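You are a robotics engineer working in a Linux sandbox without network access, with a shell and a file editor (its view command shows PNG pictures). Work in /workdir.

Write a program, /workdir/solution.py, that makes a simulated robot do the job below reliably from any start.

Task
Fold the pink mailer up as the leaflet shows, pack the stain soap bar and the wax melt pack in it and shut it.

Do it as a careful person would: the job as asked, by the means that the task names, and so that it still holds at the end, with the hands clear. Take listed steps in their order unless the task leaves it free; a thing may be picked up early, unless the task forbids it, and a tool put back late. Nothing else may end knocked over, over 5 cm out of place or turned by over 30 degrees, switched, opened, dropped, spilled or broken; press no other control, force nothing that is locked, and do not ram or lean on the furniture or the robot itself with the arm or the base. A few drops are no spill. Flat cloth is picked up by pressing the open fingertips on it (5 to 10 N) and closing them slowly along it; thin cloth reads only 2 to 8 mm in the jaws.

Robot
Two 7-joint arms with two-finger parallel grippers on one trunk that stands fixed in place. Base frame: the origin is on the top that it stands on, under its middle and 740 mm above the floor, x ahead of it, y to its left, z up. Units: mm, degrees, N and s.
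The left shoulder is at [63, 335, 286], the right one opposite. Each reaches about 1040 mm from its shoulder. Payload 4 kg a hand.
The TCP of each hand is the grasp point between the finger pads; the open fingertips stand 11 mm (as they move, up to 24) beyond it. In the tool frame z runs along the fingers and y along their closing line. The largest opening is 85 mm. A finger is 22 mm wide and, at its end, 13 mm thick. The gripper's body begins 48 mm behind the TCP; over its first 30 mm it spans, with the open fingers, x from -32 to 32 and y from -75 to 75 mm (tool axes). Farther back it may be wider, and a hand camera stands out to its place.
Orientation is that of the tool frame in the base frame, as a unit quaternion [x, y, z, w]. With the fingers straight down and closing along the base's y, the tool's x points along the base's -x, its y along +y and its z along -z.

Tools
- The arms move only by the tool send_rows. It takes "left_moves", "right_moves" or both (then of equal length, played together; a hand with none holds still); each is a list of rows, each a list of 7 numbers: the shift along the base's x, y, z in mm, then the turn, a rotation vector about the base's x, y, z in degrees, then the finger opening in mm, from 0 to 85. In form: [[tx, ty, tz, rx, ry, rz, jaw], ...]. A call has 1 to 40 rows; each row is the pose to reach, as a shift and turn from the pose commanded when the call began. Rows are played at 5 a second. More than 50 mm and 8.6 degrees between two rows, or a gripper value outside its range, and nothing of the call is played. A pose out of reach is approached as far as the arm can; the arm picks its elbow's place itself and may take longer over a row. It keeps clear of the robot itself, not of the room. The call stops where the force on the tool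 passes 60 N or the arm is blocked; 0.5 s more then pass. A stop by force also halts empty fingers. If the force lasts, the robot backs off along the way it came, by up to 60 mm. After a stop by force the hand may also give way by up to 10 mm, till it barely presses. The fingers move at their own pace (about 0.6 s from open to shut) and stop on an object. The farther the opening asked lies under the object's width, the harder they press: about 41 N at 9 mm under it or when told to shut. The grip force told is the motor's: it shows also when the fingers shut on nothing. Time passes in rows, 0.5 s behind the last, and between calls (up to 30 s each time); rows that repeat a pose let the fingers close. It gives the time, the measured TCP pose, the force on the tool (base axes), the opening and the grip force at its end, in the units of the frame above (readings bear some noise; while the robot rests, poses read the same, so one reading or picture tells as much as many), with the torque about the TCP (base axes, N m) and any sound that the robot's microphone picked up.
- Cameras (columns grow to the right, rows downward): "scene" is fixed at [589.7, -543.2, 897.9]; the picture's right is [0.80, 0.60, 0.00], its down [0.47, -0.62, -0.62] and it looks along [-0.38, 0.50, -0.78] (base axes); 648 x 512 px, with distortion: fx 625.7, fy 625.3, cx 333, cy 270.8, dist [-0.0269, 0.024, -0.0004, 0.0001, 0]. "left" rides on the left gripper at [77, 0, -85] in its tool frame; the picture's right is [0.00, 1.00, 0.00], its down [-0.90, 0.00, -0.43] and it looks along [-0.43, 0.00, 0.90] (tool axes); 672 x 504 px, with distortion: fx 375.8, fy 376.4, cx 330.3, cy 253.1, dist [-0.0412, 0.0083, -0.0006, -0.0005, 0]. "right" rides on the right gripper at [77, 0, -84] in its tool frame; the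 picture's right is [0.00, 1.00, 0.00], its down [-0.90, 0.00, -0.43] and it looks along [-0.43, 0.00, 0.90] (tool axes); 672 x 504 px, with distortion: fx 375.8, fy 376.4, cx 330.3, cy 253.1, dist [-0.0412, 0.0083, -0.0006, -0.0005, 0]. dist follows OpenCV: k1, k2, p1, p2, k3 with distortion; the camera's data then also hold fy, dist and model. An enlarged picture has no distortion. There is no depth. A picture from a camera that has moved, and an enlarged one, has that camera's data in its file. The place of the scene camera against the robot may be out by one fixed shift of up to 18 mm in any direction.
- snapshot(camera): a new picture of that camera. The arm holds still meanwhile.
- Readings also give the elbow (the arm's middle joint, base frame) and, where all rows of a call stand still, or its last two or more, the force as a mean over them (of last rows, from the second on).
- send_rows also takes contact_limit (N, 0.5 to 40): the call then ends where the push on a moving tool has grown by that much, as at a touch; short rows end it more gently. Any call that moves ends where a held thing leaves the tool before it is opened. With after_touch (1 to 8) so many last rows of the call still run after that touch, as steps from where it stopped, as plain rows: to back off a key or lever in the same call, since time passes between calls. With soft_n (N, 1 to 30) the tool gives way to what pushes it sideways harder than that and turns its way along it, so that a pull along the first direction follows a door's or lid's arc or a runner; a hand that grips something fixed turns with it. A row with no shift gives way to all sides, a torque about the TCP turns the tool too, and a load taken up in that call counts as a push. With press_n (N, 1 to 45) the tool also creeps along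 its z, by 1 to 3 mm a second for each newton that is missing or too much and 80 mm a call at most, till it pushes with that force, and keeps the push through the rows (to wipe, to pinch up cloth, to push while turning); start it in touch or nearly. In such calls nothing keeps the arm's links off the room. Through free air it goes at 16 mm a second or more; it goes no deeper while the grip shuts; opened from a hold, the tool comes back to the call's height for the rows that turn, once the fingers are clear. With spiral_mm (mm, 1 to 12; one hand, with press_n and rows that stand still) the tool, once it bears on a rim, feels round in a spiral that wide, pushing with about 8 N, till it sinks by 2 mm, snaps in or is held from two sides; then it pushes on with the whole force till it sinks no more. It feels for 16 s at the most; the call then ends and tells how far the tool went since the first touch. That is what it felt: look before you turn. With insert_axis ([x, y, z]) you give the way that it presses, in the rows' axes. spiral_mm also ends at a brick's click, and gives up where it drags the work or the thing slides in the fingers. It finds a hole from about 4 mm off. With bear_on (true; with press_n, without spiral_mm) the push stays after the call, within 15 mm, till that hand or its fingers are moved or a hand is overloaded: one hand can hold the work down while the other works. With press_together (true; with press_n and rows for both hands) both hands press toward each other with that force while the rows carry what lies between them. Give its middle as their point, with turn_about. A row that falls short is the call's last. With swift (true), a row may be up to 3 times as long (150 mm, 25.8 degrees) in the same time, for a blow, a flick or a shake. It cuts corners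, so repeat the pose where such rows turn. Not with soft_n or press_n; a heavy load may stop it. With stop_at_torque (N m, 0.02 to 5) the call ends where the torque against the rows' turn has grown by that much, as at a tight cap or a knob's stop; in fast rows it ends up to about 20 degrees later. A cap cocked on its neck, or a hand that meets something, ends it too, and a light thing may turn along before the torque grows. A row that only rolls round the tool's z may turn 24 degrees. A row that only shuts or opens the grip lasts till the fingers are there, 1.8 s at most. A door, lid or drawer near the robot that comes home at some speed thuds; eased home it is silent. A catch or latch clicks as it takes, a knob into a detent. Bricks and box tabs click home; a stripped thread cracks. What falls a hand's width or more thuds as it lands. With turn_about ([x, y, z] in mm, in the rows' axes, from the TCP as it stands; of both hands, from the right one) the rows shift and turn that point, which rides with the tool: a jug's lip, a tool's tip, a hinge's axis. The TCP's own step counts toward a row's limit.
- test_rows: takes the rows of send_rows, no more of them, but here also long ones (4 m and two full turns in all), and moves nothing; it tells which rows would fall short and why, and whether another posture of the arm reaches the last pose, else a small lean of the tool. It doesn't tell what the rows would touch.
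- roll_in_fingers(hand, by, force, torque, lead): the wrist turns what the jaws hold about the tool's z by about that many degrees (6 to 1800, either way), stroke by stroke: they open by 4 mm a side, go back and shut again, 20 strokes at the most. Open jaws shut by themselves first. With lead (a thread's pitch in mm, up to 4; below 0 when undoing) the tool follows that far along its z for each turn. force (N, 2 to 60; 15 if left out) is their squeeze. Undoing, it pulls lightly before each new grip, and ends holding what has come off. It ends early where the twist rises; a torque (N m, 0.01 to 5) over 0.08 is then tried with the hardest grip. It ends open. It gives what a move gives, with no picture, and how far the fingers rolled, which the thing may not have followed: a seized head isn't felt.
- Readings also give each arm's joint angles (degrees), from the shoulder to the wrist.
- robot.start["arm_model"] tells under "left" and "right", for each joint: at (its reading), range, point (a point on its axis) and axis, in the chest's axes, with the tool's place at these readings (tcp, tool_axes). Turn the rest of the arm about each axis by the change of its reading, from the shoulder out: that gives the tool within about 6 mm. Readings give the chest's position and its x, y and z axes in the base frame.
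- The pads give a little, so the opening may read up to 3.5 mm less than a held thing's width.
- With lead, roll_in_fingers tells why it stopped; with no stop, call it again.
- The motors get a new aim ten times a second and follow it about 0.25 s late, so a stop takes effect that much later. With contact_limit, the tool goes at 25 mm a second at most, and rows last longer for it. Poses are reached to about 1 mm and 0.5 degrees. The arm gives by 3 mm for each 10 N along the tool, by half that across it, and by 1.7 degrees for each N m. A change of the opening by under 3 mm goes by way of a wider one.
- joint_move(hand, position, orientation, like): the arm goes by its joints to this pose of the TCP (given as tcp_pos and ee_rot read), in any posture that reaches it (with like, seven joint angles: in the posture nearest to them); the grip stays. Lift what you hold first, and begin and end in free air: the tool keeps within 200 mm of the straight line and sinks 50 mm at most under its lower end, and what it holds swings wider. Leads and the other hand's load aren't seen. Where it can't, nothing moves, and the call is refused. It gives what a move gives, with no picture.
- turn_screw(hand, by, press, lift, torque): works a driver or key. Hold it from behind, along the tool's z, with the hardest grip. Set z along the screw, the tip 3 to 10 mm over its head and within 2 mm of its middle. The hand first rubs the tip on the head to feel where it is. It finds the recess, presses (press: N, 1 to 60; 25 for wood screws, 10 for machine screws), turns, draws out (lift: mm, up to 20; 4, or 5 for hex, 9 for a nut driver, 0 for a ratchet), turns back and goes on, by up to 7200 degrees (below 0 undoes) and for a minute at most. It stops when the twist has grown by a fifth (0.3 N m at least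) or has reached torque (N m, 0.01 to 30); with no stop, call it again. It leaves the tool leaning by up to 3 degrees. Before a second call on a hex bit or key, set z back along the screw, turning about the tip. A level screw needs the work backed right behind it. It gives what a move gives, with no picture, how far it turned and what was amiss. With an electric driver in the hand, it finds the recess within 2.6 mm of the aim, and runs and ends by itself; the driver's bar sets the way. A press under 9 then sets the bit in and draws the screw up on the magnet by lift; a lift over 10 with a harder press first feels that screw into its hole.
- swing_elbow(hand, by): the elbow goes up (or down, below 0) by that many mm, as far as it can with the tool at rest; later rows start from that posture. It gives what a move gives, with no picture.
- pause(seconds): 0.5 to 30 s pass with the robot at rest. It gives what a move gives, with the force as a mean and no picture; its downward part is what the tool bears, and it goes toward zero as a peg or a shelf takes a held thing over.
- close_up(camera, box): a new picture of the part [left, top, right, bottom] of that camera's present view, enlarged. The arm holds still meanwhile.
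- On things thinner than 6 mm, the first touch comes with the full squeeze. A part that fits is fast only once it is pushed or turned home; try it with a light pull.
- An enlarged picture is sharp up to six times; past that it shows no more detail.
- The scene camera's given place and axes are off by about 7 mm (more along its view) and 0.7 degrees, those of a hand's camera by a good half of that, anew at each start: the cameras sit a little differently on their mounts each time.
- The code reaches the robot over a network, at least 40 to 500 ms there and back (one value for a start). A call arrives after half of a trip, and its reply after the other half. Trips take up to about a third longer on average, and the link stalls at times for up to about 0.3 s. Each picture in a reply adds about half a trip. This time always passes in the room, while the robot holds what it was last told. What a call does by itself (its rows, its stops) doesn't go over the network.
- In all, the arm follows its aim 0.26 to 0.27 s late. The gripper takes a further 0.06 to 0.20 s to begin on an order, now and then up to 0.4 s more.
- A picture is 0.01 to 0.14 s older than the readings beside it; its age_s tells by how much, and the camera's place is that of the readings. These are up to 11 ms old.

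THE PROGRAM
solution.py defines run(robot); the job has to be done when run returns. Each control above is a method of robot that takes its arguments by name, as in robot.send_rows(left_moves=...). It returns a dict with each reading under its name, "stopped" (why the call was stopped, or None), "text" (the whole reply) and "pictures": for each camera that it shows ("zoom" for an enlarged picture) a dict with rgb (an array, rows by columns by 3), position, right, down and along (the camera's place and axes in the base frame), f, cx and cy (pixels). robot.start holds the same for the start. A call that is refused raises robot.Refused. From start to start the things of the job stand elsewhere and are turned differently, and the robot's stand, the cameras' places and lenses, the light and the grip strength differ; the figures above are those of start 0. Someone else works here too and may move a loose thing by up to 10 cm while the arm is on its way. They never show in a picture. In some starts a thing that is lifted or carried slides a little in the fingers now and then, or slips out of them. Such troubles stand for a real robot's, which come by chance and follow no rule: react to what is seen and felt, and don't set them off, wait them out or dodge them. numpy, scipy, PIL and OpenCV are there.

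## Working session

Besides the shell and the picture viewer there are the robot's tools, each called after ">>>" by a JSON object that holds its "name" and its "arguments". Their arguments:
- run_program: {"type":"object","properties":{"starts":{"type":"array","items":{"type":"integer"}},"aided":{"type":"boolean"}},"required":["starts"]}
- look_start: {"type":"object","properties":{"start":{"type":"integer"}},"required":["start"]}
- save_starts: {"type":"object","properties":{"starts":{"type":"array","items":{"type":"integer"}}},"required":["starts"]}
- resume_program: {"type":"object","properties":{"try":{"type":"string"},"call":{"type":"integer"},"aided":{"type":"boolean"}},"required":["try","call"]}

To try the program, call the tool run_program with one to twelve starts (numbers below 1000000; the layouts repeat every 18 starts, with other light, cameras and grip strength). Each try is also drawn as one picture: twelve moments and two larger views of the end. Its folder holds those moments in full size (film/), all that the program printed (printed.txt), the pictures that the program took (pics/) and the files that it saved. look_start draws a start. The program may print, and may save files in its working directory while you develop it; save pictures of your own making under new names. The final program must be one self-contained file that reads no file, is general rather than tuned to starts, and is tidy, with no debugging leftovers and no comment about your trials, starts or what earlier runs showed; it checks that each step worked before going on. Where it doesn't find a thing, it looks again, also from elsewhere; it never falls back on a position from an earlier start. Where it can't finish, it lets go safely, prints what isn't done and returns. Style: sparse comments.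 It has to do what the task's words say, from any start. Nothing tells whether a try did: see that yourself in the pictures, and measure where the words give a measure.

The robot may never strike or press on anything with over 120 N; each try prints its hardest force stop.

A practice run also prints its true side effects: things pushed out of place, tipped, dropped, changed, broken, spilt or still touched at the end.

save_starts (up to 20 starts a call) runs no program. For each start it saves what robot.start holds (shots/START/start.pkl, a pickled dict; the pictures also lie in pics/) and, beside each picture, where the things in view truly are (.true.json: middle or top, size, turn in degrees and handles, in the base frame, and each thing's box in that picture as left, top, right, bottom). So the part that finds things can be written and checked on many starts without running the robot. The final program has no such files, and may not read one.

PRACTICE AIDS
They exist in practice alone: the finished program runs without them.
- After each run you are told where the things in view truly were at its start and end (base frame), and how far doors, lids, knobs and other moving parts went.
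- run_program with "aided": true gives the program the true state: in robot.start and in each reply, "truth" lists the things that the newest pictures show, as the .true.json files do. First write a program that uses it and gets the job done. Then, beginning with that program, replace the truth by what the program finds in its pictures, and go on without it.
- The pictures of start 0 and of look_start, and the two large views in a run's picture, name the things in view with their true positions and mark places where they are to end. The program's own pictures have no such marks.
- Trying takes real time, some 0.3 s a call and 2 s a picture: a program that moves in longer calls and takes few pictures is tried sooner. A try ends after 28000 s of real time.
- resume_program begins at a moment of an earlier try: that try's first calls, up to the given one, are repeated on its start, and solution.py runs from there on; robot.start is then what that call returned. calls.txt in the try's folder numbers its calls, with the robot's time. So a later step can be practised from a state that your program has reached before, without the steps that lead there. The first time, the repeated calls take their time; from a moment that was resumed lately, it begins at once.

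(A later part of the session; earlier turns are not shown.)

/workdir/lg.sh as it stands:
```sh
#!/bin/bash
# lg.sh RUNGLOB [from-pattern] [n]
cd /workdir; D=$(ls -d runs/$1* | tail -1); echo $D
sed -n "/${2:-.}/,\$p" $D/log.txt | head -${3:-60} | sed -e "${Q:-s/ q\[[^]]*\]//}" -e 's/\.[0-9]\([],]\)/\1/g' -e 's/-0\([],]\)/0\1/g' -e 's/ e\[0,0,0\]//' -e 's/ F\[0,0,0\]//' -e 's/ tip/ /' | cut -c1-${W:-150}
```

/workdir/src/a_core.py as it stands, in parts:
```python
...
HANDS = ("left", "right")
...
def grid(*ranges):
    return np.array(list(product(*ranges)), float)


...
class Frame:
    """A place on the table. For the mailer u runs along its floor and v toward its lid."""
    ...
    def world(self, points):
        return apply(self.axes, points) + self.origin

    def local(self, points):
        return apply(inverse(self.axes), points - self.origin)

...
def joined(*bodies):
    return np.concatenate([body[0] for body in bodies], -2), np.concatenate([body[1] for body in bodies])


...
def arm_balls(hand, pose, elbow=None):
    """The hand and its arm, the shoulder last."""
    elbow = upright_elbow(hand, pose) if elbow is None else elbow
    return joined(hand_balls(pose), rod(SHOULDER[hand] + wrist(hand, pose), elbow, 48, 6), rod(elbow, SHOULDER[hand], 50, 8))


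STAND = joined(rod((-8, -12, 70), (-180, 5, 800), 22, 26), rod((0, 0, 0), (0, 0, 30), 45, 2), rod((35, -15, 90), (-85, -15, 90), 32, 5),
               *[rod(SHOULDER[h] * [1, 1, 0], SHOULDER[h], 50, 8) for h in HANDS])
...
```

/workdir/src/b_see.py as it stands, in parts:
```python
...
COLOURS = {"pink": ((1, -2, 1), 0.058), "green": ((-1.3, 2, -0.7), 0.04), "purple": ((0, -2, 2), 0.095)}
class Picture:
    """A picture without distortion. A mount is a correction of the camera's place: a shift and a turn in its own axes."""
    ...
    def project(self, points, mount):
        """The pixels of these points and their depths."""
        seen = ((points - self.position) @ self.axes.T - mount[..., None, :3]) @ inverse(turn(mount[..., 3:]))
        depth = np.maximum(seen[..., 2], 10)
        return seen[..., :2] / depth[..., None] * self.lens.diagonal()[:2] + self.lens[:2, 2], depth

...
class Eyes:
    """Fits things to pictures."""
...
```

>>> {"name": "run_program", "arguments": {"starts": [2,8,14,15], "aided": true}}

```text
start 2: the program ran to its end; ended at 834 s after 472 calls; force stops 1, the hardest at 64 N; side effects: none; picture: runs/077_start2/film.png
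truly, at the start (base frame, mm): pink mailer middle [246.0, 224.0, 2.0], turned 102.0 degrees; stain soap bar middle [81.0, 579.0, 10.0], turned 163.0 degrees; pink mailer inside top [242.0, 223.0, 3.0], turned 102.0 degrees; wax melt pack middle [122.0, -31.0, 10.0], turned -111.0 degrees; pink mailer left inner wall middle [286.0, 29.0, 2.0], turned to 0.0 degrees (shut 90.0, open 0.0); pink mailer left wall top middle [279.0, 63.0, 2.0], turned to 0.0 degrees (shut 90.0, open 0.0); pink mailer left front ear middle [357.0, 123.0, 2.0], turned to -0.0 degrees (shut 90.0, open 0.0); pink mailer left outer wall middle [272.0, 97.0, 2.0], turned to -0.0 degrees (shut 90.0, open 0.0); pink mailer left back ear middle [183.0, 88.0, 2.0], turned to 0.0 degrees (shut 90.0, open 0.0); pink mailer front wall middle [334.0, 242.0, 2.0], turned to 0.0 degrees (shut 90.0, open 0.0); pink mailer left lid wing middle [91.0, 80.0, 2.0], turned to 0.0 degrees (shut 90.0, open 0.0); pink mailer back wall middle [157.0, 206.0, 2.0], turned to -0.0 degrees (shut 90.0, open 0.0); pink mailer right inner wall middle [206.0, 419.0, 2.0], turned to 0.0 degrees (shut 90.0, open 0.0)
truly, at the end (base frame, mm): stain soap bar middle [296.0, 20.0, 13.0], turned 7.0 degrees; wax melt pack middle [298.0, -54.0, 13.0], turned -174.0 degrees; pink mailer left wall top middle [305.0, -117.0, 64.0], turned to 91.7 degrees (shut 90.0, open 0.0); pink mailer right wall top middle [287.0, 73.0, 64.0], turned to 91.5 degrees (shut 90.0, open 0.0); pink mailer left outer wall middle [305.0, -120.0, 33.0], turned to 89.6 degrees (shut 90.0, open 0.0); pink mailer left front ear middle [340.0, -114.0, 34.0], turned to 89.5 degrees (shut 90.0, open 0.0); pink mailer right front ear middle [323.0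, 76.0, 34.0], turned to 89.5 degrees (shut 90.0, open 0.0); pink mailer left lid wing middle [304.0, -109.0, 39.0], turned to 89.0 degrees (shut 90.0, open 0.0); pink mailer left inner wall middle [304.0, -113.0, 33.0], turned to 87.6 degrees (shut 90.0, open 0.0); pink mailer right outer wall middle [287.0, 76.0, 33.0], turned to 89.6 degrees (shut 90.0, open 0.0); pink mailer right lid wing middle [288.0, 65.0, 39.0], turned to 89.0 degrees (shut 90.0, open 0.0); pink mailer right inner wall middle [288.0, 69.0, 33.0], turned to 87.9 degrees (shut 90.0, open 0.0); pink mailer lid middle [296.0, -22.0, 62.0], turned to 91.1 degrees (shut 90.0, open 0.0); pink mailer front wall middle [358.0, -16.0, 33.0], turned to 84.6 degrees (shut 90.0, open 0.0); pink mailer tuck flap middle [352.0, -17.0, 32.0], turned to 88.4 degrees (shut 90.0, open 0.0); pink mailer back wall middle [238.0, -27.0, 33.0], turned to 91.2 degrees (shut 90.0, open 0.0)
truly, parts that move: pink mailer left inner wall turns from 90 (shut) to 0 (open) degrees: 0 at the start, -9 to 111.2 on the way, 87.6 at the end; pink mailer left wall top turns from 90 (shut) to 0 (open) degrees: 0 at the start, -3.1 to 92.1 on the way, 91.7 at the end; pink mailer left front ear turns from 90 (shut) to 0 (open) degrees: -0 at the start, -13.2 to 172 on the way, 89.5 at the end; pink mailer left outer wall turns from 90 (shut) to 0 (open) degrees: -0 at the start, -7 to 90.4 on the way, 89.6 at the end; pink mailer left back ear turns from 90 (shut) to 0 (open) degrees: 0 at the start, -16.1 to 172 on the way, 89.5 at the end; pink mailer front wall turns from 90 (shut) to 0 (open) degrees: 0 at the start, -1.4 to 145.3 on the way, 84.6 at the end; pink mailer left lid wing turns from 90 (shut) to 0 (open) degrees: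 0 at the start, -1 to 103.4 on the way, 89 at the end; pink mailer back wall turns from 90 (shut) to 0 (open) degrees: -0 at the start, -1.6 to 144.9 on the way, 91.2 at the end
DONE 472 834 cpu 85

start 8: the program ran to its end; ended at 689 s after 379 calls; force stops 0; side effects: none; picture: runs/077_start8/film.png
truly, at the start (base frame, mm): pink mailer middle [192.0, 155.0, 2.0], turned 69.0 degrees; stain soap bar middle [170.0, 616.0, 10.0], turned 94.0 degrees; pink mailer inside top [189.0, 156.0, 3.0], turned 69.0 degrees; wax melt pack middle [290.0, -133.0, 10.0], turned 52.0 degrees; pink mailer front wall middle [277.0, 123.0, 2.0], turned to 0.0 degrees (shut 90.0, open 0.0); pink mailer left front ear middle [232.0, 10.0, 2.0], turned to -0.0 degrees (shut 90.0, open 0.0); pink mailer right front ear middle [319.0, 236.0, 2.0], turned to -0.0 degrees (shut 90.0, open 0.0); pink mailer left outer wall middle [146.0, 34.0, 2.0], turned to -0.0 degrees (shut 90.0, open 0.0); pink mailer left wall top middle [133.0, 1.0, 2.0], turned to 0.0 degrees (shut 90.0, open 0.0); pink mailer left inner wall middle [121.0, -31.0, 2.0], turned to 0.0 degrees (shut 90.0, open 0.0); pink mailer right outer wall middle [239.0, 276.0, 2.0], turned to -0.0 degrees (shut 90.0, open 0.0); pink mailer right wall top middle [252.0, 309.0, 2.0], turned to 0.0 degrees (shut 90.0, open 0.0); pink mailer back wall middle [108.0, 188.0, 2.0], turned to -0.0 degrees (shut 90.0, open 0.0); pink mailer left back ear middle [66.0, 74.0, 2.0], turned to 0.0 degrees (shut 90.0, open 0.0); pink mailer right inner wall middle [264.0, 341.0, 2.0], turned to 0.0 degrees (shut 90.0, open 0.0); pink mailer right back ear middle [153.0, 300.0, 2.0], turned to 0.0 degrees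 (shut 90.0, open 0.0)
truly, at the end (base frame, mm): pink mailer middle [304.0, -12.0, 2.0], turned 90.0 degrees; stain soap bar middle [170.0, 616.0, 10.0], turned 94.0 degrees; pink mailer inside top [300.0, -12.0, 3.0], turned 90.0 degrees; wax melt pack middle [199.0, -401.0, 10.0], turned -27.0 degrees; pink mailer right wall top middle [304.0, 83.0, 64.0], turned to 93.8 degrees (shut 90.0, open 0.0); pink mailer left lid wing middle [235.0, -123.0, 122.0], turned to 0.1 degrees (shut 90.0, open 0.0); pink mailer right lid wing middle [234.0, 98.0, 122.0], turned to 0.4 degrees (shut 90.0, open 0.0); pink mailer right front ear middle [339.0, 83.0, 34.0], turned to 89.5 degrees (shut 90.0, open 0.0); pink mailer right outer wall middle [304.0, 86.0, 33.0], turned to 89.5 degrees (shut 90.0, open 0.0); pink mailer right inner wall middle [304.0, 79.0, 33.0], turned to 85.6 degrees (shut 90.0, open 0.0); pink mailer left inner wall middle [305.0, -122.0, 69.0], turned to 70.6 degrees (shut 90.0, open 0.0); pink mailer tuck flap middle [228.0, -13.0, 207.0], turned to 0.7 degrees (shut 90.0, open 0.0); pink mailer right back ear middle [268.0, 83.0, 34.0], turned to 89.5 degrees (shut 90.0, open 0.0); pink mailer lid middle [235.0, -13.0, 122.0], turned to -0.0 degrees (shut 90.0, open 0.0); pink mailer left wall top middle [305.0, -150.0, 54.0], turned to 35.8 degrees (shut 90.0, open 0.0); pink mailer front wall middle [366.0, -12.0, 33.0], turned to 85.2 degrees (shut 90.0, open 0.0)
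truly, parts that move: pink mailer front wall turns from 90 (shut) to 0 (open) degrees: 0 at the start, -0.8 to 143 on the way, 85.2 at the end; pink mailer left front ear turns from 90 (shut) to 0 (open) degrees: -0 at the start, -9.4 to 172 on the way, 88.3 at the end; pink mailer right front ear turns from 90 (shut) to 0 (open) degrees: -0 at the start, -11.6 to 132.6 on the way, 89.5 at the end; pink mailer left outer wall turns from 90 (shut) to 0 (open) degrees: -0 at the start, -0.1 to 90.3 on the way, 51.3 at the end; pink mailer left wall top turns from 90 (shut) to 0 (open) degrees: 0 at the start, -3.3 to 80.9 on the way, 35.8 at the end; pink mailer left inner wall turns from 90 (shut) to 0 (open) degrees: 0 at the start, 0 to 118.7 on the way, 70.6 at the end; pink mailer right outer wall turns from 90 (shut) to 0 (open) degrees: -0 at the start, -2.4 to 90.4 on the way, 89.5 at the end; pink mailer right wall top turns from 90 (shut) to 0 (open) degrees: 0 at the start, -2.6 to 94.6 on the way, 93.8 at the end
Not done from rolling the side walls on: the tabs of a side did not click home.

start 14: the program ran to its end; ended at 810 s after 423 calls; force stops 0; side effects: none; picture: runs/077_start14/film.png
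truly, at the start (base frame, mm): pink mailer middle [385.0, 150.0, 2.0], turned 6.0 degrees; stain soap bar middle [656.0, 527.0, 10.0], turned 117.0 degrees; pink mailer inside top [385.0, 154.0, 3.0], turned 6.0 degrees; wax melt pack middle [176.0, -29.0, 10.0], turned 12.0 degrees; pink mailer front wall middle [396.0, 61.0, 2.0], turned to 0.0 degrees (shut 90.0, open 0.0); pink mailer left front ear middle [275.0, 48.0, 2.0], turned to -0.0 degrees (shut 90.0, open 0.0); pink mailer right front ear middle [516.0, 75.0, 2.0], turned to -0.0 degrees (shut 90.0, open 0.0); pink mailer left outer wall middle [256.0, 136.0, 2.0], turned to -0.0 degrees (shut 90.0, open 0.0); leaflet middle [302.0, 579.0, 133.0], turned 34.0 degrees; pink mailer left wall top middle [222.0, 132.0, 2.0], turned to 0.0 degrees (shut 90.0, open 0.0); pink mailer right outer wall middle [515.0, 165.0, 2.0], turned to -0.0 degrees (shut 90.0, open 0.0); pink mailer left inner wall middle [188.0, 128.0, 2.0], turned to 0.0 degrees (shut 90.0, open 0.0); pink mailer back wall middle [375.0, 240.0, 2.0], turned to -0.0 degrees (shut 90.0, open 0.0); pink mailer right wall top middle [549.0, 169.0, 2.0], turned to 0.0 degrees (shut 90.0, open 0.0); pink mailer left back ear middle [255.0, 225.0, 2.0], turned to 0.0 degrees (shut 90.0, open 0.0); pink mailer right inner wall middle [583.0, 173.0, 2.0], turned to 0.0 degrees (shut 90.0, open 0.0)
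truly, at the end (base frame, mm): stain soap bar middle [284.0, 89.0, 13.0], turned 1.0 degrees; wax melt pack middle [290.0, 26.0, 13.0], turned 2.0 degrees; pink mailer left wall top middle [292.0, -39.0, 64.0], turned to 93.8 degrees (shut 90.0, open 0.0); pink mailer right wall top middle [285.0, 151.0, 64.0], turned to 93.5 degrees (shut 90.0, open 0.0); pink mailer right front ear middle [320.0, 152.0, 34.0], turned to 89.5 degrees (shut 90.0, open 0.0); pink mailer left front ear middle [327.0, -38.0, 34.0], turned to 89.5 degrees (shut 90.0, open 0.0); pink mailer left outer wall middle [292.0, -43.0, 33.0], turned to 89.6 degrees (shut 90.0, open 0.0); pink mailer left lid wing middle [291.0, -32.0, 39.0], turned to 89.0 degrees (shut 90.0, open 0.0); pink mailer right outer wall middle [285.0, 154.0, 33.0], turned to 89.6 degrees (shut 90.0, open 0.0); pink mailer left inner wall middle [292.0, -36.0, 33.0], turned to 85.5 degrees (shut 90.0, open 0.0); pink mailer right lid wing middle [285.0, 143.0, 39.0], turned to 89.0 degrees (shut 90.0, open 0.0); pink mailer right inner wall middle [285.0, 147.0, 33.0], turned to 85.8 degrees (shut 90.0, open 0.0); pink mailer lid middle [288.0, 56.0, 62.0], turned to 91.1 degrees (shut 90.0, open 0.0); pink mailer front wall middle [350.0, 58.0, 33.0], turned to 85.6 degrees (shut 90.0, open 0.0); pink mailer tuck flap middle [345.0, 58.0, 32.0], turned to 88.4 degrees (shut 90.0, open 0.0); pink mailer back wall middle [230.0, 54.0, 33.0], turned to 91.2 degrees (shut 90.0, open 0.0)
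truly, parts that move: pink mailer front wall turns from 90 (shut) to 0 (open) degrees: 0 at the start, -0.7 to 143.4 on the way, 85.6 at the end; pink mailer left front ear turns from 90 (shut) to 0 (open) degrees: -0 at the start, -13.8 to 135.9 on the way, 89.5 at the end; pink mailer right front ear turns from 90 (shut) to 0 (open) degrees: -0 at the start, -10 to 172 on the way, 89.5 at the end; pink mailer left outer wall turns from 90 (shut) to 0 (open) degrees: -0 at the start, -1.5 to 90.4 on the way, 89.6 at the end; pink mailer left wall top turns from 90 (shut) to 0 (open) degrees: 0 at the start, -2.7 to 97.4 on the way, 93.8 at the end; pink mailer right outer wall turns from 90 (shut) to 0 (open) degrees: -0 at the start, -0.1 to 90.4 on the way, 89.6 at the end; pink mailer left inner wall turns from 90 (shut) to 0 (open) degrees: 0 at the start, -24.3 to 108.6 on the way, 85.5 at the end; pink mailer back wall turns from 90 (shut) to 0 (open) degrees: -0 at the start, -0 to 143.7 on the way, 91.2 at the end
DONE 423 809 cpu 79

start 15: the program ran to its end; ended at 330 s after 192 calls; force stops 0; side effects: none; picture: runs/077_start15/film.png
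truly, at the start (base frame, mm): pink mailer middle [216.0, -235.0, 2.0], turned 76.0 degrees; stain soap bar middle [263.0, 157.0, 10.0], turned 77.0 degrees; pink mailer inside top [212.0, -234.0, 3.0], turned 76.0 degrees; wax melt pack middle [119.0, -629.0, 10.0], turned -144.0 degrees; pink mailer right front ear middle [332.0, -139.0, 2.0], turned to -0.0 degrees (shut 90.0, open 0.0); pink mailer right inner wall middle [264.0, -42.0, 2.0], turned to 0.0 degrees (shut 90.0, open 0.0); pink mailer right wall top middle [256.0, -75.0, 2.0], turned to 0.0 degrees (shut 90.0, open 0.0); pen pot middle [-280.0, -800.0, 49.0], turned 98.0 degrees; pink mailer front wall middle [304.0, -257.0, 2.0], turned to 0.0 degrees (shut 90.0, open 0.0); pink mailer right outer wall middle [248.0, -109.0, 2.0], turned to -0.0 degrees (shut 90.0, open 0.0)
truly, at the end (base frame, mm): pink mailer middle [216.0, -235.0, 2.0], turned 76.0 degrees; stain soap bar middle [263.0, 157.0, 10.0], turned 77.0 degrees; pink mailer inside top [212.0, -234.0, 3.0], turned 76.0 degrees; wax melt pack middle [119.0, -629.0, 10.0], turned -144.0 degrees; pink mailer right inner wall middle [264.0, -42.0, 2.0], turned to 0.0 degrees (shut 90.0, open 0.0); pink mailer right back ear middle [159.0, -96.0, 2.0], turned to 0.0 degrees (shut 90.0, open 0.0); pink mailer right wall top middle [256.0, -75.0, 2.0], turned to 0.0 degrees (shut 90.0, open 0.0); pink mailer right lid wing middle [68.0, -84.0, 2.0], turned to 0.0 degrees (shut 90.0, open 0.0); pink mailer right outer wall middle [248.0, -109.0, 2.0], turned to -0.0 degrees (shut 90.0, open 0.0); pink mailer right front ear middle [332.0, -139.0, 2.0], turned to -0.0 degrees (shut 90.0, open 0.0); pink mailer back wall middle [128.0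, -213.0, 2.0], turned to -0.0 degrees (shut 90.0, open 0.0); pink mailer lid middle [42.0, -192.0, 2.0], turned to -0.0 degrees (shut 90.0, open 0.0); pink mailer tuck flap middle [-41.0, -171.0, 2.0], turned to -0.0 degrees (shut 90.0, open 0.0); pink mailer front wall middle [304.0, -257.0, 2.0], turned to 0.0 degrees (shut 90.0, open 0.0); pink mailer left back ear middle [100.0, -331.0, 2.0], turned to 0.0 degrees (shut 90.0, open 0.0); pink mailer left outer wall middle [185.0, -361.0, 2.0], turned to -0.0 degrees (shut 90.0, open 0.0)
truly, parts that move: pink mailer right front ear turns from 90 (shut) to 0 (open) degrees: -0 at the start, -0 to -0 on the way, -0 at the end; pink mailer right inner wall turns from 90 (shut) to 0 (open) degrees: 0 at the start, 0 to 0 on the way, 0 at the end; pink mailer right wall top turns from 90 (shut) to 0 (open) degrees: 0 at the start, 0 to 0 on the way, 0 at the end; pink mailer front wall turns from 90 (shut) to 0 (open) degrees: 0 at the start, 0 to 0 on the way, 0 at the end; pink mailer right outer wall turns from 90 (shut) to 0 (open) degrees: -0 at the start, -0 to -0 on the way, -0 at the end; pink mailer left inner wall turns from 90 (shut) to 0 (open) degrees: 0 at the start, 0 to 0 on the way, 0 at the end; pink mailer back wall turns from 90 (shut) to 0 (open) degrees: -0 at the start, -0 to -0 on the way, -0 at the end; pink mailer right back ear turns from 90 (shut) to 0 (open) degrees: 0 at the start, 0 to 0 on the way, 0 at the end
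Not done from making room for the mailer on: the stain soap bar did not stay in its place.
```

```bash
cd /workdir && cat > sm.sh <<'E'
#!/bin/bash
# sm.sh RUN : troubles of each start
cd /workdir; for D in $(ls -d runs/$1_* | sort -V); do echo "--- $D"; awk '/^######/{step=$2" "$3" "$NF; next} /LETGO|FAILED|CRASH|DONE|PLAN|stopped|thud|False spare|short by/ || (/ == / && ($5 ~ /q0\.[0-6]/)) {if(step){print "["step"]"; step=""}; print}' $D/log.txt | sed -e "s/[]'[]//g" -e 's/\.0,/,/g' | cut -c1-${W:-170} | head -${N:-14}; done
E
chmod +x sm.sh; ./sm.sh 077
```

```text
--- runs/077_start2
PLAN cpu 29 9 {fold: (300, 0, 90, 0), tilt: (356, -37, 90, 0), shut: (284, 12, 91, 21)}
turn_ears left 153
    stopped in row 5 (left hand): the force on the tool passed its limit at 64 N (the readings are from after the stop); the commanded pose is now the measured one
LETGO 159 the left hand was stopped (stopped in row 5 (left hand): the force on the tool passed its limit at 6 turn_ears, fold_ears, move, require
pack stain 337
    left hand out of reach, approached as far as the arm can: row 13 (row 13: joint 1, 4 at its end (1 is at the shoulder); short by 8.0 mm and 3.0 degrees)
    left hand out of reach, approached as far as the arm can: row 2 (row 2: joint 1, 4 at its end (1 is at the shoulder); short by 18.0 mm and 8.0 degrees)
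LETGO 341 the left hand did not get to its place (out of reach) pack, pick, travel, require
shut  445
DONE
--- runs/077_start8
PLAN cpu 30 9 {fold: (300, 0, 90, 0), tilt: (356, -37, 90, 0), shut: (284, 12, 91, 21)}
second_side right 241
LETGO 302 the tabs of a side did not click home second_side, lock_side, require
second_side right 309
LETGO 335 the tabs of a side did not click home second_side, lock_side, require
second_side right 342
LETGO 368 the tabs of a side did not click home second_side, lock_side, require
FAILED the tabs of a side did not click home
LETGO 375 the tabs of a side did not click home fold, fold, fold, logged, second_side, lock_side, require
--- runs/077_start14
PLAN cpu 31 9 {fold: (291, 33, 89, 0), tilt: (356, 36, 90, 0), shut: (292, 30, 92, 26)}
pack stain 304
  == #322 green 278,89,178 q0.68 s0.5 err-8.6,1.6 1.1 tilt0 
pack wax 322
    "stopped in row 5 (right hand): the force on the tool changed by as much as was asked; the commanded pose now lies on the rows line, as far along as the tool got"
shut  396
DONE
--- runs/077_start15
  == #57 green 262,158,258 q0.69 s0.6 err0.8,0.8 1.2 tilt0 
PLAN cpu 27 9 {fold: (300, 0, 90, 0), tilt: (356, -37, 90, 0), shut: (284, 12, 91, 21)}
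clear stain 57
  == #59 green 257,130,257 q0.37 s0.8 err-27.7,-0.7 -0.4 tilt0 
  == #68 green 247,132,254 q0.08 s7.9 err-27.9,9.5 -2.5 tilt0 
  == #76 green 254,127,260 q0.11 s5.6 err-31.6,2.2 2.8 tilt0 
LETGO 81 the stain soap bar did not stay in its place clear, park, pick
clear stain 92
  == #95 green 247,133,256 q0.11 s6.7 err-27.3,10.0 -1.4 tilt0 
  == #103 green 196,139,270 q0.23 s10.0 err-32.9,60.9 13.5 tilt0 
  == #111 green 197,138,269 q0.10 s10.0 err-33.4,60.4 12.3 tilt0 
LETGO 116 the stain soap bar did not stay in its place clear, park, pick
clear stain 128
  == #131 green 254,127,260 q0.13 s6.3 err-30.9,2.5 2.7 tilt0 
```

```bash
cd /workdir/runs/077_start15 && ls fit_05* fit_06* && python3 - <<'E'
import cv2,numpy as np,glob
a=[cv2.imread(f) for f in ('fit_059_green.jpg','fit_068_green.jpg')]
b=cv2.imread('fit_057_green.jpg')
cv2.imwrite('/workdir/pics/m.png',cv2.resize(np.vstack([np.hstack(a+[a[0]*0]),b]),None,fx=0.75,fy=0.75))
E
grep -A14 "clear stain" log.txt | head -16 | cut -c1-140
```

```text
fit_057_green.jpg
fit_057_pink.jpg
fit_057_purple.jpg
fit_059_green.jpg
fit_065_green.jpg
fit_068_green.jpg
###### clear stain soap bar 57
#58 t128 l tip[390,50,71] e[-0.5,0.6,0.2] F[0.1,0.1,0.6] w78.1 q[54,28,-5,126,24,43,24] 
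  == #59 green [257,130,257] q0.37 s0.8 err[-27.7,-0.7] -0.4 tilt0 
#60 t132 l tip[585,-29,149] e[0.9,-0.3,-1.2] F[0.2,-0.6,-0.4] w0.0 q[-8,13,-10,119,3,48,98] 
#61 t139 r tip[392,11,241] e[-0.4,-0.3,1.4] F[0.8,-0.1,-0.4] w0.0 q[44,37,-37,68,22,81,-93] 
  == #65 green [263,158,257] q0.99 s0.6 err[1.0,0.4] 0.4 tilt0 
#66 t146 r tip[337,-119,257] e[1.2,0.3,-1.1] F[0.6,-0.0,0.6] w0.0 q[40,32,-14,68,8,81,-68] 
#67 t148 l tip[391,51,70] e[0.1,1.2,-0.4] F[-0.7,-0.4,-0.2] w78.0 q[48,29,-12,126,28,45,20] 
  == #68 green [247,132,254] q0.08 s7.9 err[-27.9,9.5] -2.5 tilt0 
#69 t152 l tip[586,-25,150] e[1.7,1.0,-0.1] F[-0.9,-0.1,0.0] w0.0 q[-16,14,-20,120,6,48,96] 
#70 t154 r tip[393,10,239] e[1.4,-0.1,-1.1] F[0.8,0.6,0.5] w0.0 q[55,34,-14,68,8,79,-84] 
  == #73 green [263,158,257] q0.99 s0.6 err[0.8,0.4] 0.3 tilt0 
#74 t159 r tip[335,-120,257] e[1.4,-0.6,-2.8] F[-0.3,0.1,0.5] w0.0 q[41,32,-13,68,7,81,-69] 
#75 t162 l tip[391,49,71] e[0.4,0.2,0.2] F[-0.2,-0.3,-0.7] w78.3 q[45,29,-17,126,30,46,17] 
  == #76 green [254,127,260] q0.11 s5.6 err[-31.6,2.2] 2.8 tilt0 
--
```

View /workdir/pics/m.png

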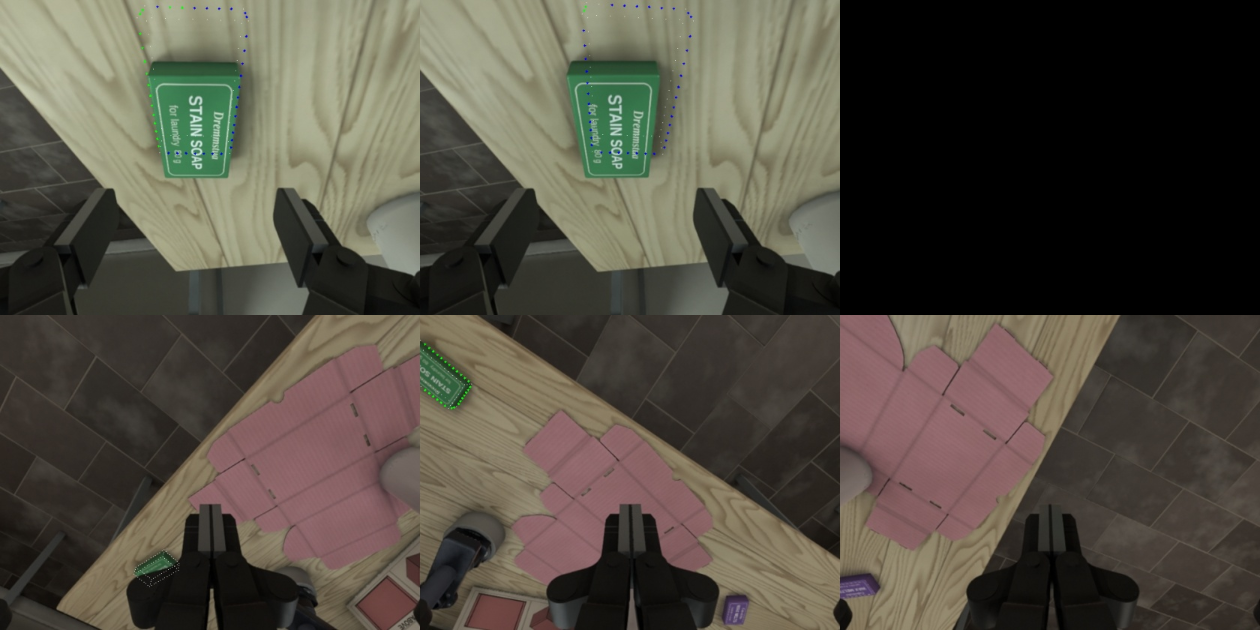

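>>> {"name": "save_starts", "arguments": {"starts": [1000,1001,1002,1003,1004,1005,1006,1007,1008,1009,1010,1011,1012,1013,1014,1015,1016,1017,1018,1019]}}

```text
shots/1000: start.pkl, pics/000_scene.true.json, pics/000_right.true.json, pics/000_left.true.json
shots/1001: start.pkl, pics/000_scene.true.json, pics/000_right.true.json, pics/000_left.true.json
shots/1002: start.pkl, pics/000_scene.true.json, pics/000_right.true.json, pics/000_left.true.json
shots/1003: start.pkl, pics/000_scene.true.json, pics/000_right.true.json, pics/000_left.true.json
shots/1004: start.pkl, pics/000_scene.true.json, pics/000_right.true.json, pics/000_left.true.json
shots/1005: start.pkl, pics/000_scene.true.json, pics/000_right.true.json, pics/000_left.true.json
shots/1006: start.pkl, pics/000_scene.true.json, pics/000_right.true.json, pics/000_left.true.json
shots/1007: start.pkl, pics/000_scene.true.json, pics/000_right.true.json, pics/000_left.true.json
shots/1008: start.pkl, pics/000_scene.true.json, pics/000_right.true.json, pics/000_left.true.json
shots/1009: start.pkl, pics/000_scene.true.json, pics/000_right.true.json, pics/000_left.true.json
shots/1010: start.pkl, pics/000_scene.true.json, pics/000_right.true.json, pics/000_left.true.json
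shots/1011: start.pkl, pics/000_scene.true.json, pics/000_right.true.json, pics/000_left.true.json
shots/1012: start.pkl, pics/000_scene.true.json, pics/000_right.true.json, pics/000_left.true.json
shots/1013: start.pkl, pics/000_scene.true.json, pics/000_right.true.json, pics/000_left.true.json
shots/1014: start.pkl, pics/000_scene.true.json, pics/000_right.true.json, pics/000_left.true.json
shots/1015: start.pkl, pics/000_scene.true.json, pics/000_right.true.json, pics/000_left.true.json
shots/1016: start.pkl, pics/000_scene.true.json, pics/000_right.true.json, pics/000_left.true.json
shots/1017: start.pkl, pics/000_scene.true.json, pics/000_right.true.json, pics/000_left.true.json
shots/1018: start.pkl, pics/000_scene.true.json, pics/000_right.true.json, pics/000_left.true.json
shots/1019: start.pkl, pics/000_scene.true.json, pics/000_right.true.json, pics/000_left.true.json
```

>>> {"name": "save_starts", "arguments": {"starts": [1020,1021,1022,1023,1024,1025,1026,1027,1028,1029,1030,1031,1032,1033,1034,1035,1036,1037,1038,1039]}}

```text
shots/1020: start.pkl, pics/000_scene.true.json, pics/000_right.true.json, pics/000_left.true.json
shots/1021: start.pkl, pics/000_scene.true.json, pics/000_right.true.json, pics/000_left.true.json
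shots/1022: start.pkl, pics/000_scene.true.json, pics/000_right.true.json, pics/000_left.true.json
shots/1023: start.pkl, pics/000_scene.true.json, pics/000_right.true.json, pics/000_left.true.json
shots/1024: start.pkl, pics/000_scene.true.json, pics/000_right.true.json, pics/000_left.true.json
shots/1025: start.pkl, pics/000_scene.true.json, pics/000_right.true.json, pics/000_left.true.json
shots/1026: start.pkl, pics/000_scene.true.json, pics/000_right.true.json, pics/000_left.true.json
shots/1027: start.pkl, pics/000_scene.true.json, pics/000_right.true.json, pics/000_left.true.json
shots/1028: start.pkl, pics/000_scene.true.json, pics/000_right.true.json, pics/000_left.true.json
shots/1029: start.pkl, pics/000_scene.true.json, pics/000_right.true.json, pics/000_left.true.json
shots/1030: start.pkl, pics/000_scene.true.json, pics/000_right.true.json, pics/000_left.true.json
shots/1031: start.pkl, pics/000_scene.true.json, pics/000_right.true.json, pics/000_left.true.json
shots/1032: start.pkl, pics/000_scene.true.json, pics/000_right.true.json, pics/000_left.true.json
shots/1033: start.pkl, pics/000_scene.true.json, pics/000_right.true.json, pics/000_left.true.json
shots/1034: start.pkl, pics/000_scene.true.json, pics/000_right.true.json, pics/000_left.true.json
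shots/1035: start.pkl, pics/000_scene.true.json, pics/000_right.true.json, pics/000_left.true.json
shots/1036: start.pkl, pics/000_scene.true.json, pics/000_right.true.json, pics/000_left.true.json
shots/1037: start.pkl, pics/000_scene.true.json, pics/000_right.true.json, pics/000_left.true.json
shots/1038: start.pkl, pics/000_scene.true.json, pics/000_right.true.json, pics/000_left.true.json
shots/1039: start.pkl, pics/000_scene.true.json, pics/000_right.true.json, pics/000_left.true.json
```

```bash
cd /workdir && cat > /tmp/col.py <<'E'
exec(open('/workdir/dev/vis.py').read())
import json
rows={k:[] for k in ('table','pink','green','purple')}; P0=Eyes()
for d in sorted(glob.glob('/workdir/shots/*')):
    if not os.path.exists(d+'/start.pkl'): continue
    s=pickle.load(open(d+'/start.pkl','rb')); T={}
    for f in glob.glob(d+'/pics/*.true.json'):
        j=json.load(open(f)); T.update({t['name']:t for t in (j if isinstance(j,list) else j.get('things',j))})
    poses={h:(np.array(s[h+'_tcp_pos']),Rotation.from_quat(s[h+'_ee_rot']).as_matrix(),85) for h in HANDS}
    b=joined(STAND,*[arm_balls(h,poses[h],np.array(s[h+'_elbow'])) for h in HANDS]); b=(b[0],b[1]+10)
    for cam,shot in s['pictures'].items():
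        P=Picture(cam,shot,b); rgb=cv2.GaussianBlur(np.float32(P.rgb),(0,0),0.9)
        def at(pts):
            px,dep=P.project(pts,np.zeros(6)); px=np.int32(px); ok=(px>4).all(1)&(px<np.array(P.size)-4).all(1)&(dep>30); px=px[ok]; px=px[~P.robot[px[:,1],px[:,0]]]
            return rgb[px[:,1],px[:,0]]
        got={'table':at(grid(range(0,330,15),range(-650,650,15),[0]))}
        for k,name,pts in (('pink','pink mailer',grid(range(-80,81,8),range(-50,200,8),[3])),('green','stain soap bar',grid(range(-25,26,4),range(-12,13,4),[19])),('purple','wax melt pack',grid(range(-25,26,4),range(-12,13,4),[20]))):
            if name in T: got[k]=at(Frame(*T[name]['centre'][:2],T[name]['yaw']).world(pts))
        if len(got['table'])<150: continue
        tm=np.median(got['table'],0)
        for k,v in got.items():
            if len(v)>60: rows[k].append((d.split('/')[-1],cam,np.median(v,0),tm))
pickle.dump(rows,open('/tmp/col.pkl','wb'))
for k,r in rows.items():
    c=np.array([x[2] for x in r]); print(k,len(r),'rgb',np.percentile(c.sum(1),[0,50,100]).round())
    for name,(w,least) in COLOURS.items(): print('    ',name,least,np.percentile(c@np.array(w)/(c.sum(1)+30),[0,3,10,50,90,97,100]).round(3))
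E
python3 /tmp/col.py
```

```text
table 105 rgb [302. 386. 502.]
     pink 0.058 [-0.042 -0.021 -0.008  0.054  0.099  0.106  0.109]
     green 0.04 [-0.142 -0.136 -0.131 -0.086 -0.023 -0.006  0.01 ]
     purple 0.095 [-0.147 -0.117 -0.106 -0.043  0.003  0.017  0.022]
pink 76 rgb [311. 390. 513.]
     pink 0.058 [0.102 0.108 0.112 0.122 0.131 0.134 0.137]
     green 0.04 [-0.182 -0.171 -0.166 -0.153 -0.14  -0.136 -0.118]
     purple 0.095 [-0.032 -0.026 -0.002  0.015  0.04   0.05   0.061]
green 45 rgb [222. 311. 509.]
     pink 0.058 [-0.302 -0.263 -0.248 -0.191 -0.081 -0.067 -0.023]
     green 0.04 [-0.014  0.066  0.079  0.194  0.256  0.272  0.317]
     purple 0.095 [-0.254 -0.251 -0.23  -0.189 -0.104 -0.055 -0.053]
purple 60 rgb [256. 341. 519.]
     pink 0.058 [-0.017  0.036  0.071  0.143  0.183  0.201  0.207]
     green 0.04 [-0.186 -0.182 -0.17  -0.131 -0.068 -0.054 -0.009]
     purple 0.095 [-0.105  0.008  0.073  0.183  0.233  0.267  0.275]
```

```bash
cd /workdir && python3 - <<'E'
s=open('/tmp/col.py').read()
s=s.replace("got={'table':at(grid(range(0,330,15),range(-650,650,15),[0]))}","""G=grid(range(0,330,10),range(-650,650,10),[0])
        if 'pink mailer' not in T: continue
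        L=Frame(*T['pink mailer']['centre'][:2],T['pink mailer']['yaw']).local(G); G=G[(np.abs(L[:,0])>250)|(L[:,1]>310)|(L[:,1]<-140)]
        got={'table':at(G)}""")
s+='''
t=np.array([x[2] for x in rows['table']]); print('table chroma', np.percentile(t/t.sum(1)[:,None],[0,10,50,90,100],axis=0).round(3).tolist())
ref=np.median(t/t.sum(1)[:,None],0)
print('balanced')
for k,r in rows.items():
    c=np.array([x[2]/(x[3]/x[3].sum()/ref) for x in r])
    print(k,*[(name,np.percentile(c@np.array(w)/(c.sum(1)+30),[0,5,50,95,100]).round(3).tolist()) for name,(w,least) in COLOURS.items()])
print([(x[0],x[1],x[2].round().tolist()) for x in rows['green'] if x[2]@np.array(COLOURS['green'][0])/(x[2].sum()+30)<0.11])
print([(x[0],x[1],x[2].round().tolist()) for x in rows['purple'] if x[2]@np.array(COLOURS['purple'][0])/(x[2].sum()+30)<0.11])
'''
open('/tmp/col.py','w').write(s)
E
python3 /tmp/col.py | sed -n '1,4p;17,40p' | cut -c1-600
```

```text
table 98 rgb [287. 389. 511.]
     pink 0.058 [-0.043 -0.035 -0.031 -0.019 -0.007  0.007  0.03 ]
     green 0.04 [-0.046 -0.041 -0.025 -0.01   0.003  0.013  0.022]
     purple 0.095 [-0.176 -0.154 -0.141 -0.112 -0.086 -0.074 -0.019]
table chroma [[0.35, 0.323, 0.25], [0.367, 0.336, 0.267], [0.381, 0.34, 0.279], [0.395, 0.345, 0.294], [0.409, 0.348, 0.312]]
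balanced
table ('pink', [-0.019, -0.019, -0.019, -0.019, -0.019]) ('green', [-0.01, -0.01, -0.009, -0.009, -0.009]) ('purple', [-0.116, -0.115, -0.114, -0.112, -0.111])
pink ('pink', [0.101, 0.109, 0.121, 0.13, 0.135]) ('green', [-0.171, -0.163, -0.154, -0.14, -0.127]) ('purple', [-0.014, -0.002, 0.017, 0.032, 0.043])
green ('pink', [-0.289, -0.253, -0.189, -0.072, -0.04]) ('green', [0.015, 0.065, 0.192, 0.258, 0.299]) ('purple', [-0.256, -0.234, -0.18, -0.085, -0.066])
purple ('pink', [-0.011, 0.05, 0.135, 0.191, 0.196]) ('green', [-0.181, -0.174, -0.126, -0.058, -0.012]) ('purple', [-0.088, 0.023, 0.165, 0.239, 0.263])
[('1003', 'scene', [142.0, 165.0, 152.0]), ('1006', 'scene', [100.0, 110.0, 81.0]), ('1008', 'scene', [146.0, 163.0, 147.0]), ('1015', 'scene', [123.0, 106.0, 81.0]), ('12', 'scene', [113.0, 131.0, 111.0]), ('14', 'scene', [136.0, 151.0, 124.0]), ('15', 'scene', [142.0, 145.0, 109.0]), ('3', 'scene', [160.0, 182.0, 167.0]), ('6', 'scene', [153.0, 177.0, 163.0])]
[('1000', 'scene', [170.0, 141.0, 167.0]), ('1008', 'scene', [104.0, 98.0, 105.0]), ('1015', 'scene', [161.0, 132.0, 116.0]), ('1017', 'scene', [182.0, 159.0, 179.0]), ('1018', 'scene', [160.0, 140.0, 151.0]), ('1023', 'scene', [139.0, 125.0, 147.0]), ('1032', 'scene', [136.0, 116.0, 135.0]), ('1035', 'scene', [177.0, 156.0, 173.0]), ('1037', 'scene', [134.0, 117.0, 124.0]), ('13', 'scene', [118.0, 91.0, 106.0]), ('15', 'scene', [174.0, 157.0, 131.0]), ('5', 'scene', [136.0, 123.0, 141.0]), ('7', 'scene', [99.0, 79.0, 91.0])]
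```

```bash
cd /workdir && cat > /tmp/x.py <<'E'
exec(open('/workdir/dev/vis.py').read())
for f in ('077_start15/bad_059','077_start15/bad_068','077_start15/bad_057','077_start14/bad_322','076_start9/bad_309'):
  st,doubt,mounts,ps=pickle.load(open(f'/workdir/runs/{f}.pkl','rb'))
  for p in ps:
    rgb=cv2.GaussianBlur(np.float32(p['rgb']),(0,0),0.9)
    print(f,p['camera'],*[(n,np.percentile(rgb@np.float32(w)/(rgb.sum(-1)+30),[20,50,80,90,99]).round(3).tolist()) for n,(w,l) in COLOURS.items() if n=='green'])
E
python3 /tmp/x.py; ./lg.sh 077_start8 "second_side" 64 | sed -n '14,64p'
```

```text
077_start15/bad_059 left ('green', [0.035, 0.042, 0.047, 0.054, 0.396])
077_start15/bad_068 left ('green', [0.035, 0.042, 0.048, 0.054, 0.398])
077_start15/bad_057 right ('green', [-0.138, -0.018, 0.001, 0.007, 0.019])
077_start15/bad_057 right ('green', [-0.029, -0.008, 0.008, 0.012, 0.229])
077_start15/bad_057 right ('green', [-0.138, -0.019, 0.002, 0.008, 0.018])
077_start14/bad_322 left ('green', [-0.191, -0.167, -0.016, -0.009, 0.307])
077_start14/bad_322 right ('green', [-0.172, -0.029, -0.017, -0.014, 0.202])
077_start14/bad_322 scene ('green', [-0.042, -0.02, -0.013, -0.01, -0.003])
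076_start9/bad_309 left ('green', [-0.024, -0.012, -0.001, 0.002, 0.009])
076_start9/bad_309 scene ('green', [-0.025, -0.006, 0.003, 0.004, 0.01])
#253 t469 r [-192,-25,121] F[1,0,0] w0.1 
  == #256 pink [301,-17,91] q0.97 s0.5 err[-1,0] 0.2 tilt0 lfe=90/90 lbe=90/90
#257 t473 r [-249,1,14] w0.1 
#258 t476 r [-240,0,0] e[-5,0,3] F[-12,0,12] w0.1 
#259 t478 r [-237,0,21] e[-6,0,0] F[-14,0,2] w0.1 li=10 lt=9
#260 t479 r [-216,0,49] e[-3,0,2] F[-9,1,10] w0.1 li=46
#261 t480 r [-245,0,60] w0.1 li=19 lt=-0
#262 t482 r [-246,1,2] w0.1 
#263 t485 r [-174,0,26] F[-3,-1,1] w0.1 li=93 lt=12
#264 t487 r [-228,0,91] w0.1 li=44 lt=1
#265 t490 r [-183,1,13] w70.7 
#266 t493 r [-168,0,8] e[1,0,1] F[1,0,4] w3.1 li=84 lt=6
#267 t496 r [-99,-1,77] F[-2,-2,-1] w3.1 li=4 lt=-3 lo=89
#268 t498 r [-98,0,78] e[0,0,1] F[-1,0,1] w11.0 li=16 lo=86
#269 t499 r [-99,0,66] F[0,0,1] w10.4 li=14
#270 t505 r [-100,0,66] F[-1,0,0] w2.9 li=6 lo=89
#271 t509 r [-164,0,7] e[-1,0,1] F[-5,1,2] w5.3 li=47 lt=44 lo=4
#272 t515 r [-163,0,8] e[-4,0,2] F[-6,1,4] w3.8 li=35 lt=81 lo=2
#273 t517 r [-164,0,8] e[-1,0,1] F[-4,0,0] w3.7 li=27 lt=60
#274 t520 r [-136,0,57] e[-2,0,1] F[-3,1,3] w3.1 li=8 lt=27 lo=54
#275 t521 r [-99,0,69] e[-1,0,0] F[-2,1,-2] w3.1 li=2 lt=-3 lo=90
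#276 t522 r [-99,0,71] F[-1,0,0] w25.1 li=17 lt=15 lo=78
#277 t525 r [-216,-1,137] e[-1,0,1] w55.1 li=26 lt=21
#278 t527 l [38,5,35] e[0,5,-15] F[0,1,0] w0.0 
   route l True spare 23 20 20 rows 4 top 116 cpu 1.0
#279 t529 l [95,-1,80] e[0,-1,0] F[-1,0,0] w0.0 lo=41
#280 t531 l [93,-1,70] e[0,-1,8] F[0,1,19] w0.0 
#281 t532 l [93,-1,70] e[0,-1,7] F[1,2,23] w0.0 
  == #284 pink [301,-17,91] q0.94 s0.5 err[-1,0] 0.4 tilt0 lo=42 lt=34/21 li=12/26
#285 t535 r [-214,-3,61] e[-1,0,1] w55.1 
#286 t538 r [-79,-1,72] F[-1,1,0] w55.6 lt=32 li=40 lo=87
#287 t542 r [-84,0,18] e[0,0,1] F[1,0,0] w34.1 li=84 lt=69
#288 t544 r [-95,0,17] F[0,0,1] w9.6 li=112 lo=90
#289 t546 r [-95,0,16] e[0,0,9] F[-2,1,25] w10.0 
#290 t547 r [-95,0,12] e[0,0,10] F[-1,2,25] w10.0 li=110 lt=71
#291 t550 r [-95,0,12] e[0,0,10] w9.4 
#292 t550 r [-95,1,8] F[1,0,0] w26.0 li=106 lt=65
#293 t552 r [-95,0,86] e[-1,0,0] w26.0 li=64 lt=36 lfe=88 lo=51
#294 t554 r [-213,-1,60] F[0,0,1] w55.0 
#295 t558 r [-79,-1,72] F[-1,0,0] w55.2 lo=88
#296 t562 r [-84,1,18] F[0,0,1] w33.2 li=96 lt=58
#297 t564 r [-95,1,17] F[0,1,1] w9.3 li=116 lo=90 lt=64
#298 t566 r [-95,1,16] e[0,0,9] F[-4,2,24] w9.3 
#299 t568 r [-95,0,12] e[0,0,9] F[-4,1,25] w9.3 li=113 lt=67
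#300 t569 r [-95,0,11] e[0,-1,9] w9.3 
#301 t570 r [-94,2,9] F[0,0,1] w25.6 li=107 lt=63
#302 t572 r [-95,2,86] e[-1,0,1] w25.6 li=68 lt=36 lo=52
LETGO 302 the tabs of a side did not click home ['second_side', 'lock_side', 'require']
#303 t573 l [93,-1,70] F[0,2,24] w0.0 
#304 t574 l [98,-14,95] e[0,0,-10] w0.0 
#305 t575 r [-95,3,89] e[0,0,1] w46.0 
```

```bash
cd /workdir && for d in 076_start9 077_start2 077_start8 077_start14; do echo $d; grep -E "^#.* tip\[-?1(5[5-9]|6[0-9]),-?[0-9],[5-9]\].* w[2-6]\.|^#.* tip\[-?9[2-7],-?[0-9],1?[0-9]\].* w(8|9|10|11)\.|SOUND" runs/$d/log.txt | sed -e 's/ q\[[^]]*\]//' -e 's/\.[0-9]\([],]\)/\1/g' | awk '{print}' | grep -v "li=8[0-9] lt=[0-9]$\|ri=8[0-9] rt=[0-9]$" | head -19 | cut -c1-90; done; grep -h "grasp_force" -r runs/077_start8/*.txt | head -3
```

```text
076_start9
#189 t390 l tip[163,-3,7] e[1,0,0] F[1,-1,2] w5.2 ri=33 rt=57 ro=4 rfe=70 rbe=68
#190 t392 l tip[162,-3,7] e[3,0,1] F[5,0,5] w3.6 ri=29 rt=90 ro=1
#191 t394 l tip[164,-2,6] e[1,0,-0] F[3,-0,1] w3.6 ri=26 rt=63
#209 t428 l tip[95,-2,17] e[1,0,-0] F[3,-0,3] w9.6 ri=111 rt=69 rbe=90 lo=1
#210 t430 l tip[95,-2,16] e[1,0,9] F[5,2,23] w9.6 ri=105 rt=75
   SOUND 211 heard: click, click
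#211 t432 l tip[95,-2,14] e[0,0,11] F[8,3,28] w9.6 ri=100 ro=90 rt=80
#252 t515 r tip[-163,0,6] e[-1,-0,-0] F[-3,-0,4] w4.4 li=34 lt=56 lo=3
#253 t517 r tip[-162,0,6] e[-3,-0,0] F[-5,-2,4] w3.7 li=30 lt=89 lo=0
#254 t519 r tip[-164,-1,6] e[-1,-0,-1] F[-4,-2,1] w3.2 li=26 lt=64
#270 t549 r tip[-95,0,17] e[0,-0,0] F[-0,0,3] w9.1 li=109 lt=72
#271 t551 r tip[-95,0,17] e[0,-0,10] F[-0,5,29] w9.1 
   SOUND 272 heard: click, click
#272 t553 r tip[-95,1,16] e[0,-0,13] F[-3,6,39] w9.1 li=100 lt=81
   SOUND 338 heard: thud, thud, thud, thud
077_start2
#231 t421 l tip[162,0,6] e[0,0,-0] F[0,-1,3] w3.8 ri=14 rt=74 ro=4 rbe=71 rfe=69
#232 t423 l tip[161,0,6] e[3,0,0] F[4,-2,5] w3.3 ri=24 rt=95 ro=0
#233 t424 l tip[164,0,5] e[1,0,-1] F[3,-2,1] w3.3 rt=67
#251 t458 l tip[95,1,17] e[-2,0,-0] F[-1,1,2] w9.3 ri=110 rt=70 lbe=66 lfe=66 B=89 F=89
#252 t460 l tip[95,0,17] e[-2,-0,9] F[-1,5,28] w9.3 
#253 t462 l tip[95,0,16] e[-2,-0,14] F[0,5,38] w9.3 ri=103 rt=77
#254 t464 l tip[95,1,16] e[-1,0,13] F[0,-0,0] w9.3 lbe=63 lfe=64
#260 t478 l tip[95,1,15] e[-0,1,-2] F[-1,-0,-0] w9.3 
#261 t480 l tip[95,1,15] e[-0,1,7] F[-0,3,23] w9.3 
   SOUND 262 heard: click, click
#262 t482 l tip[95,1,14] e[-0,0,12] F[0,5,34] w9.3 
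#303 t562 r tip[-163,0,5] e[-0,0,-1] F[-1,3,3] w4.9 li=28 lt=62 lo=2
#304 t570 r tip[-162,0,7] e[-3,-0,0] F[-4,-0,4] w3.3 li=26 lt=92 lo=1
#305 t572 r tip[-164,0,7] e[-1,-0,0] F[-1,0,0] w3.3 lt=62
#320 t599 r tip[-95,-2,17] e[1,-1,0] F[6,-2,1] w9.7 li=111 lt=69
   SOUND 321 heard: click, click
#321 t600 r tip[-95,-2,15] e[1,-1,8] F[2,0,22] w9.7 li=100 lt=81
077_start8
#209 t388 l tip[163,-1,7] e[1,-0,0] F[2,-1,1] w4.7 ri=33 rt=57 ro=4 rfe=68 rbe=66
#210 t390 l tip[162,-1,7] e[3,0,1] F[5,-0,4] w3.8 ri=29 rt=89 ro=1
#211 t391 l tip[164,-1,7] e[0,-0,0] F[1,-0,0] w3.4 ri=27 rt=62
#229 t426 l tip[95,0,18] e[1,-0,1] F[3,-0,3] w9.4 ri=109 rt=71 B=87
   SOUND 230 heard: click, click
#230 t428 l tip[95,0,15] e[1,-0,8] F[5,2,22] w9.4 ri=100 rt=80
#271 t509 r tip[-164,0,7] e[-1,0,1] F[-5,1,2] w5.3 li=47 lt=44 lo=4
#272 t515 r tip[-163,0,8] e[-4,0,2] F[-6,1,4] w3.8 li=35 lt=81 lo=2
#273 t517 r tip[-164,0,8] e[-1,0,1] F[-4,-0,0] w3.7 li=27 lt=60
#288 t544 r tip[-95,0,17] e[-0,0,-0] F[0,-0,1] w9.6 li=112 lo=90
#289 t546 r tip[-95,0,16] e[-0,-0,9] F[-2,1,25] w10.0 
#290 t547 r tip[-95,0,12] e[-0,-0,10] F[-1,2,25] w10.0 li=110 lt=71
#291 t550 r tip[-95,0,12] e[-0,-0,10] F[0,-0,0] w9.4 
#297 t564 r tip[-95,1,17] e[-0,-0,0] F[-0,1,1] w9.3 li=116 lo=90 lt=64
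#298 t566 r tip[-95,1,16] e[-0,-0,9] F[-4,2,24] w9.3 
#299 t568 r tip[-95,0,12] e[-0,-0,9] F[-4,1,25] w9.3 li=113 lt=67
#300 t569 r tip[-95,0,11] e[-0,-1,9] F[0,0,0] w9.3 
#321 t597 r tip[-95,0,17] e[-1,1,-0] F[-2,-0,0] w9.6 li=115 lt=64
#322 t599 r tip[-95,0,16] e[-1,0,9] F[-5,3,23] w9.6 
077_start14
#207 t419 r tip[-164,-3,7] e[-2,-1,0] F[-4,-2,2] w5.6 li=43 lt=45 lo=4 lfe=71 lbe=69
#208 t421 r tip[-163,-3,7] e[-3,-1,1] F[-5,-2,7] w2.6 li=38 lt=80 lo=-0
#209 t423 r tip[-165,-3,6] e[-2,-1,-0] F[-4,-2,1] w2.6 lt=54
#227 t460 r tip[-95,-2,18] e[-3,-0,0] F[-3,-0,5] w9.2 li=109 lt=72 rfe=62 rbe=62
   SOUND 228 heard: click, click
#228 t462 r tip[-95,-3,16] e[-3,-1,9] F[-8,2,26] w9.2 li=100 lt=80
#269 t545 l tip[163,1,7] e[0,1,0] F[2,0,2] w4.7 ri=30 rt=59 ro=4
#270 t548 l tip[162,1,6] e[2,1,0] F[5,-2,4] w4.0 rt=90 ro=0
#271 t550 l tip[164,1,7] e[0,1,-0] F[3,0,0] w3.0 ri=27 rt=62
#287 t580 l tip[95,1,17] e[-1,1,0] F[-1,0,5] w9.8 ri=109 rt=71
   SOUND 288 heard: click, click
#288 t582 l tip[95,1,14] e[-1,1,7] F[-0,3,27] w9.8 ri=100 rt=81
```

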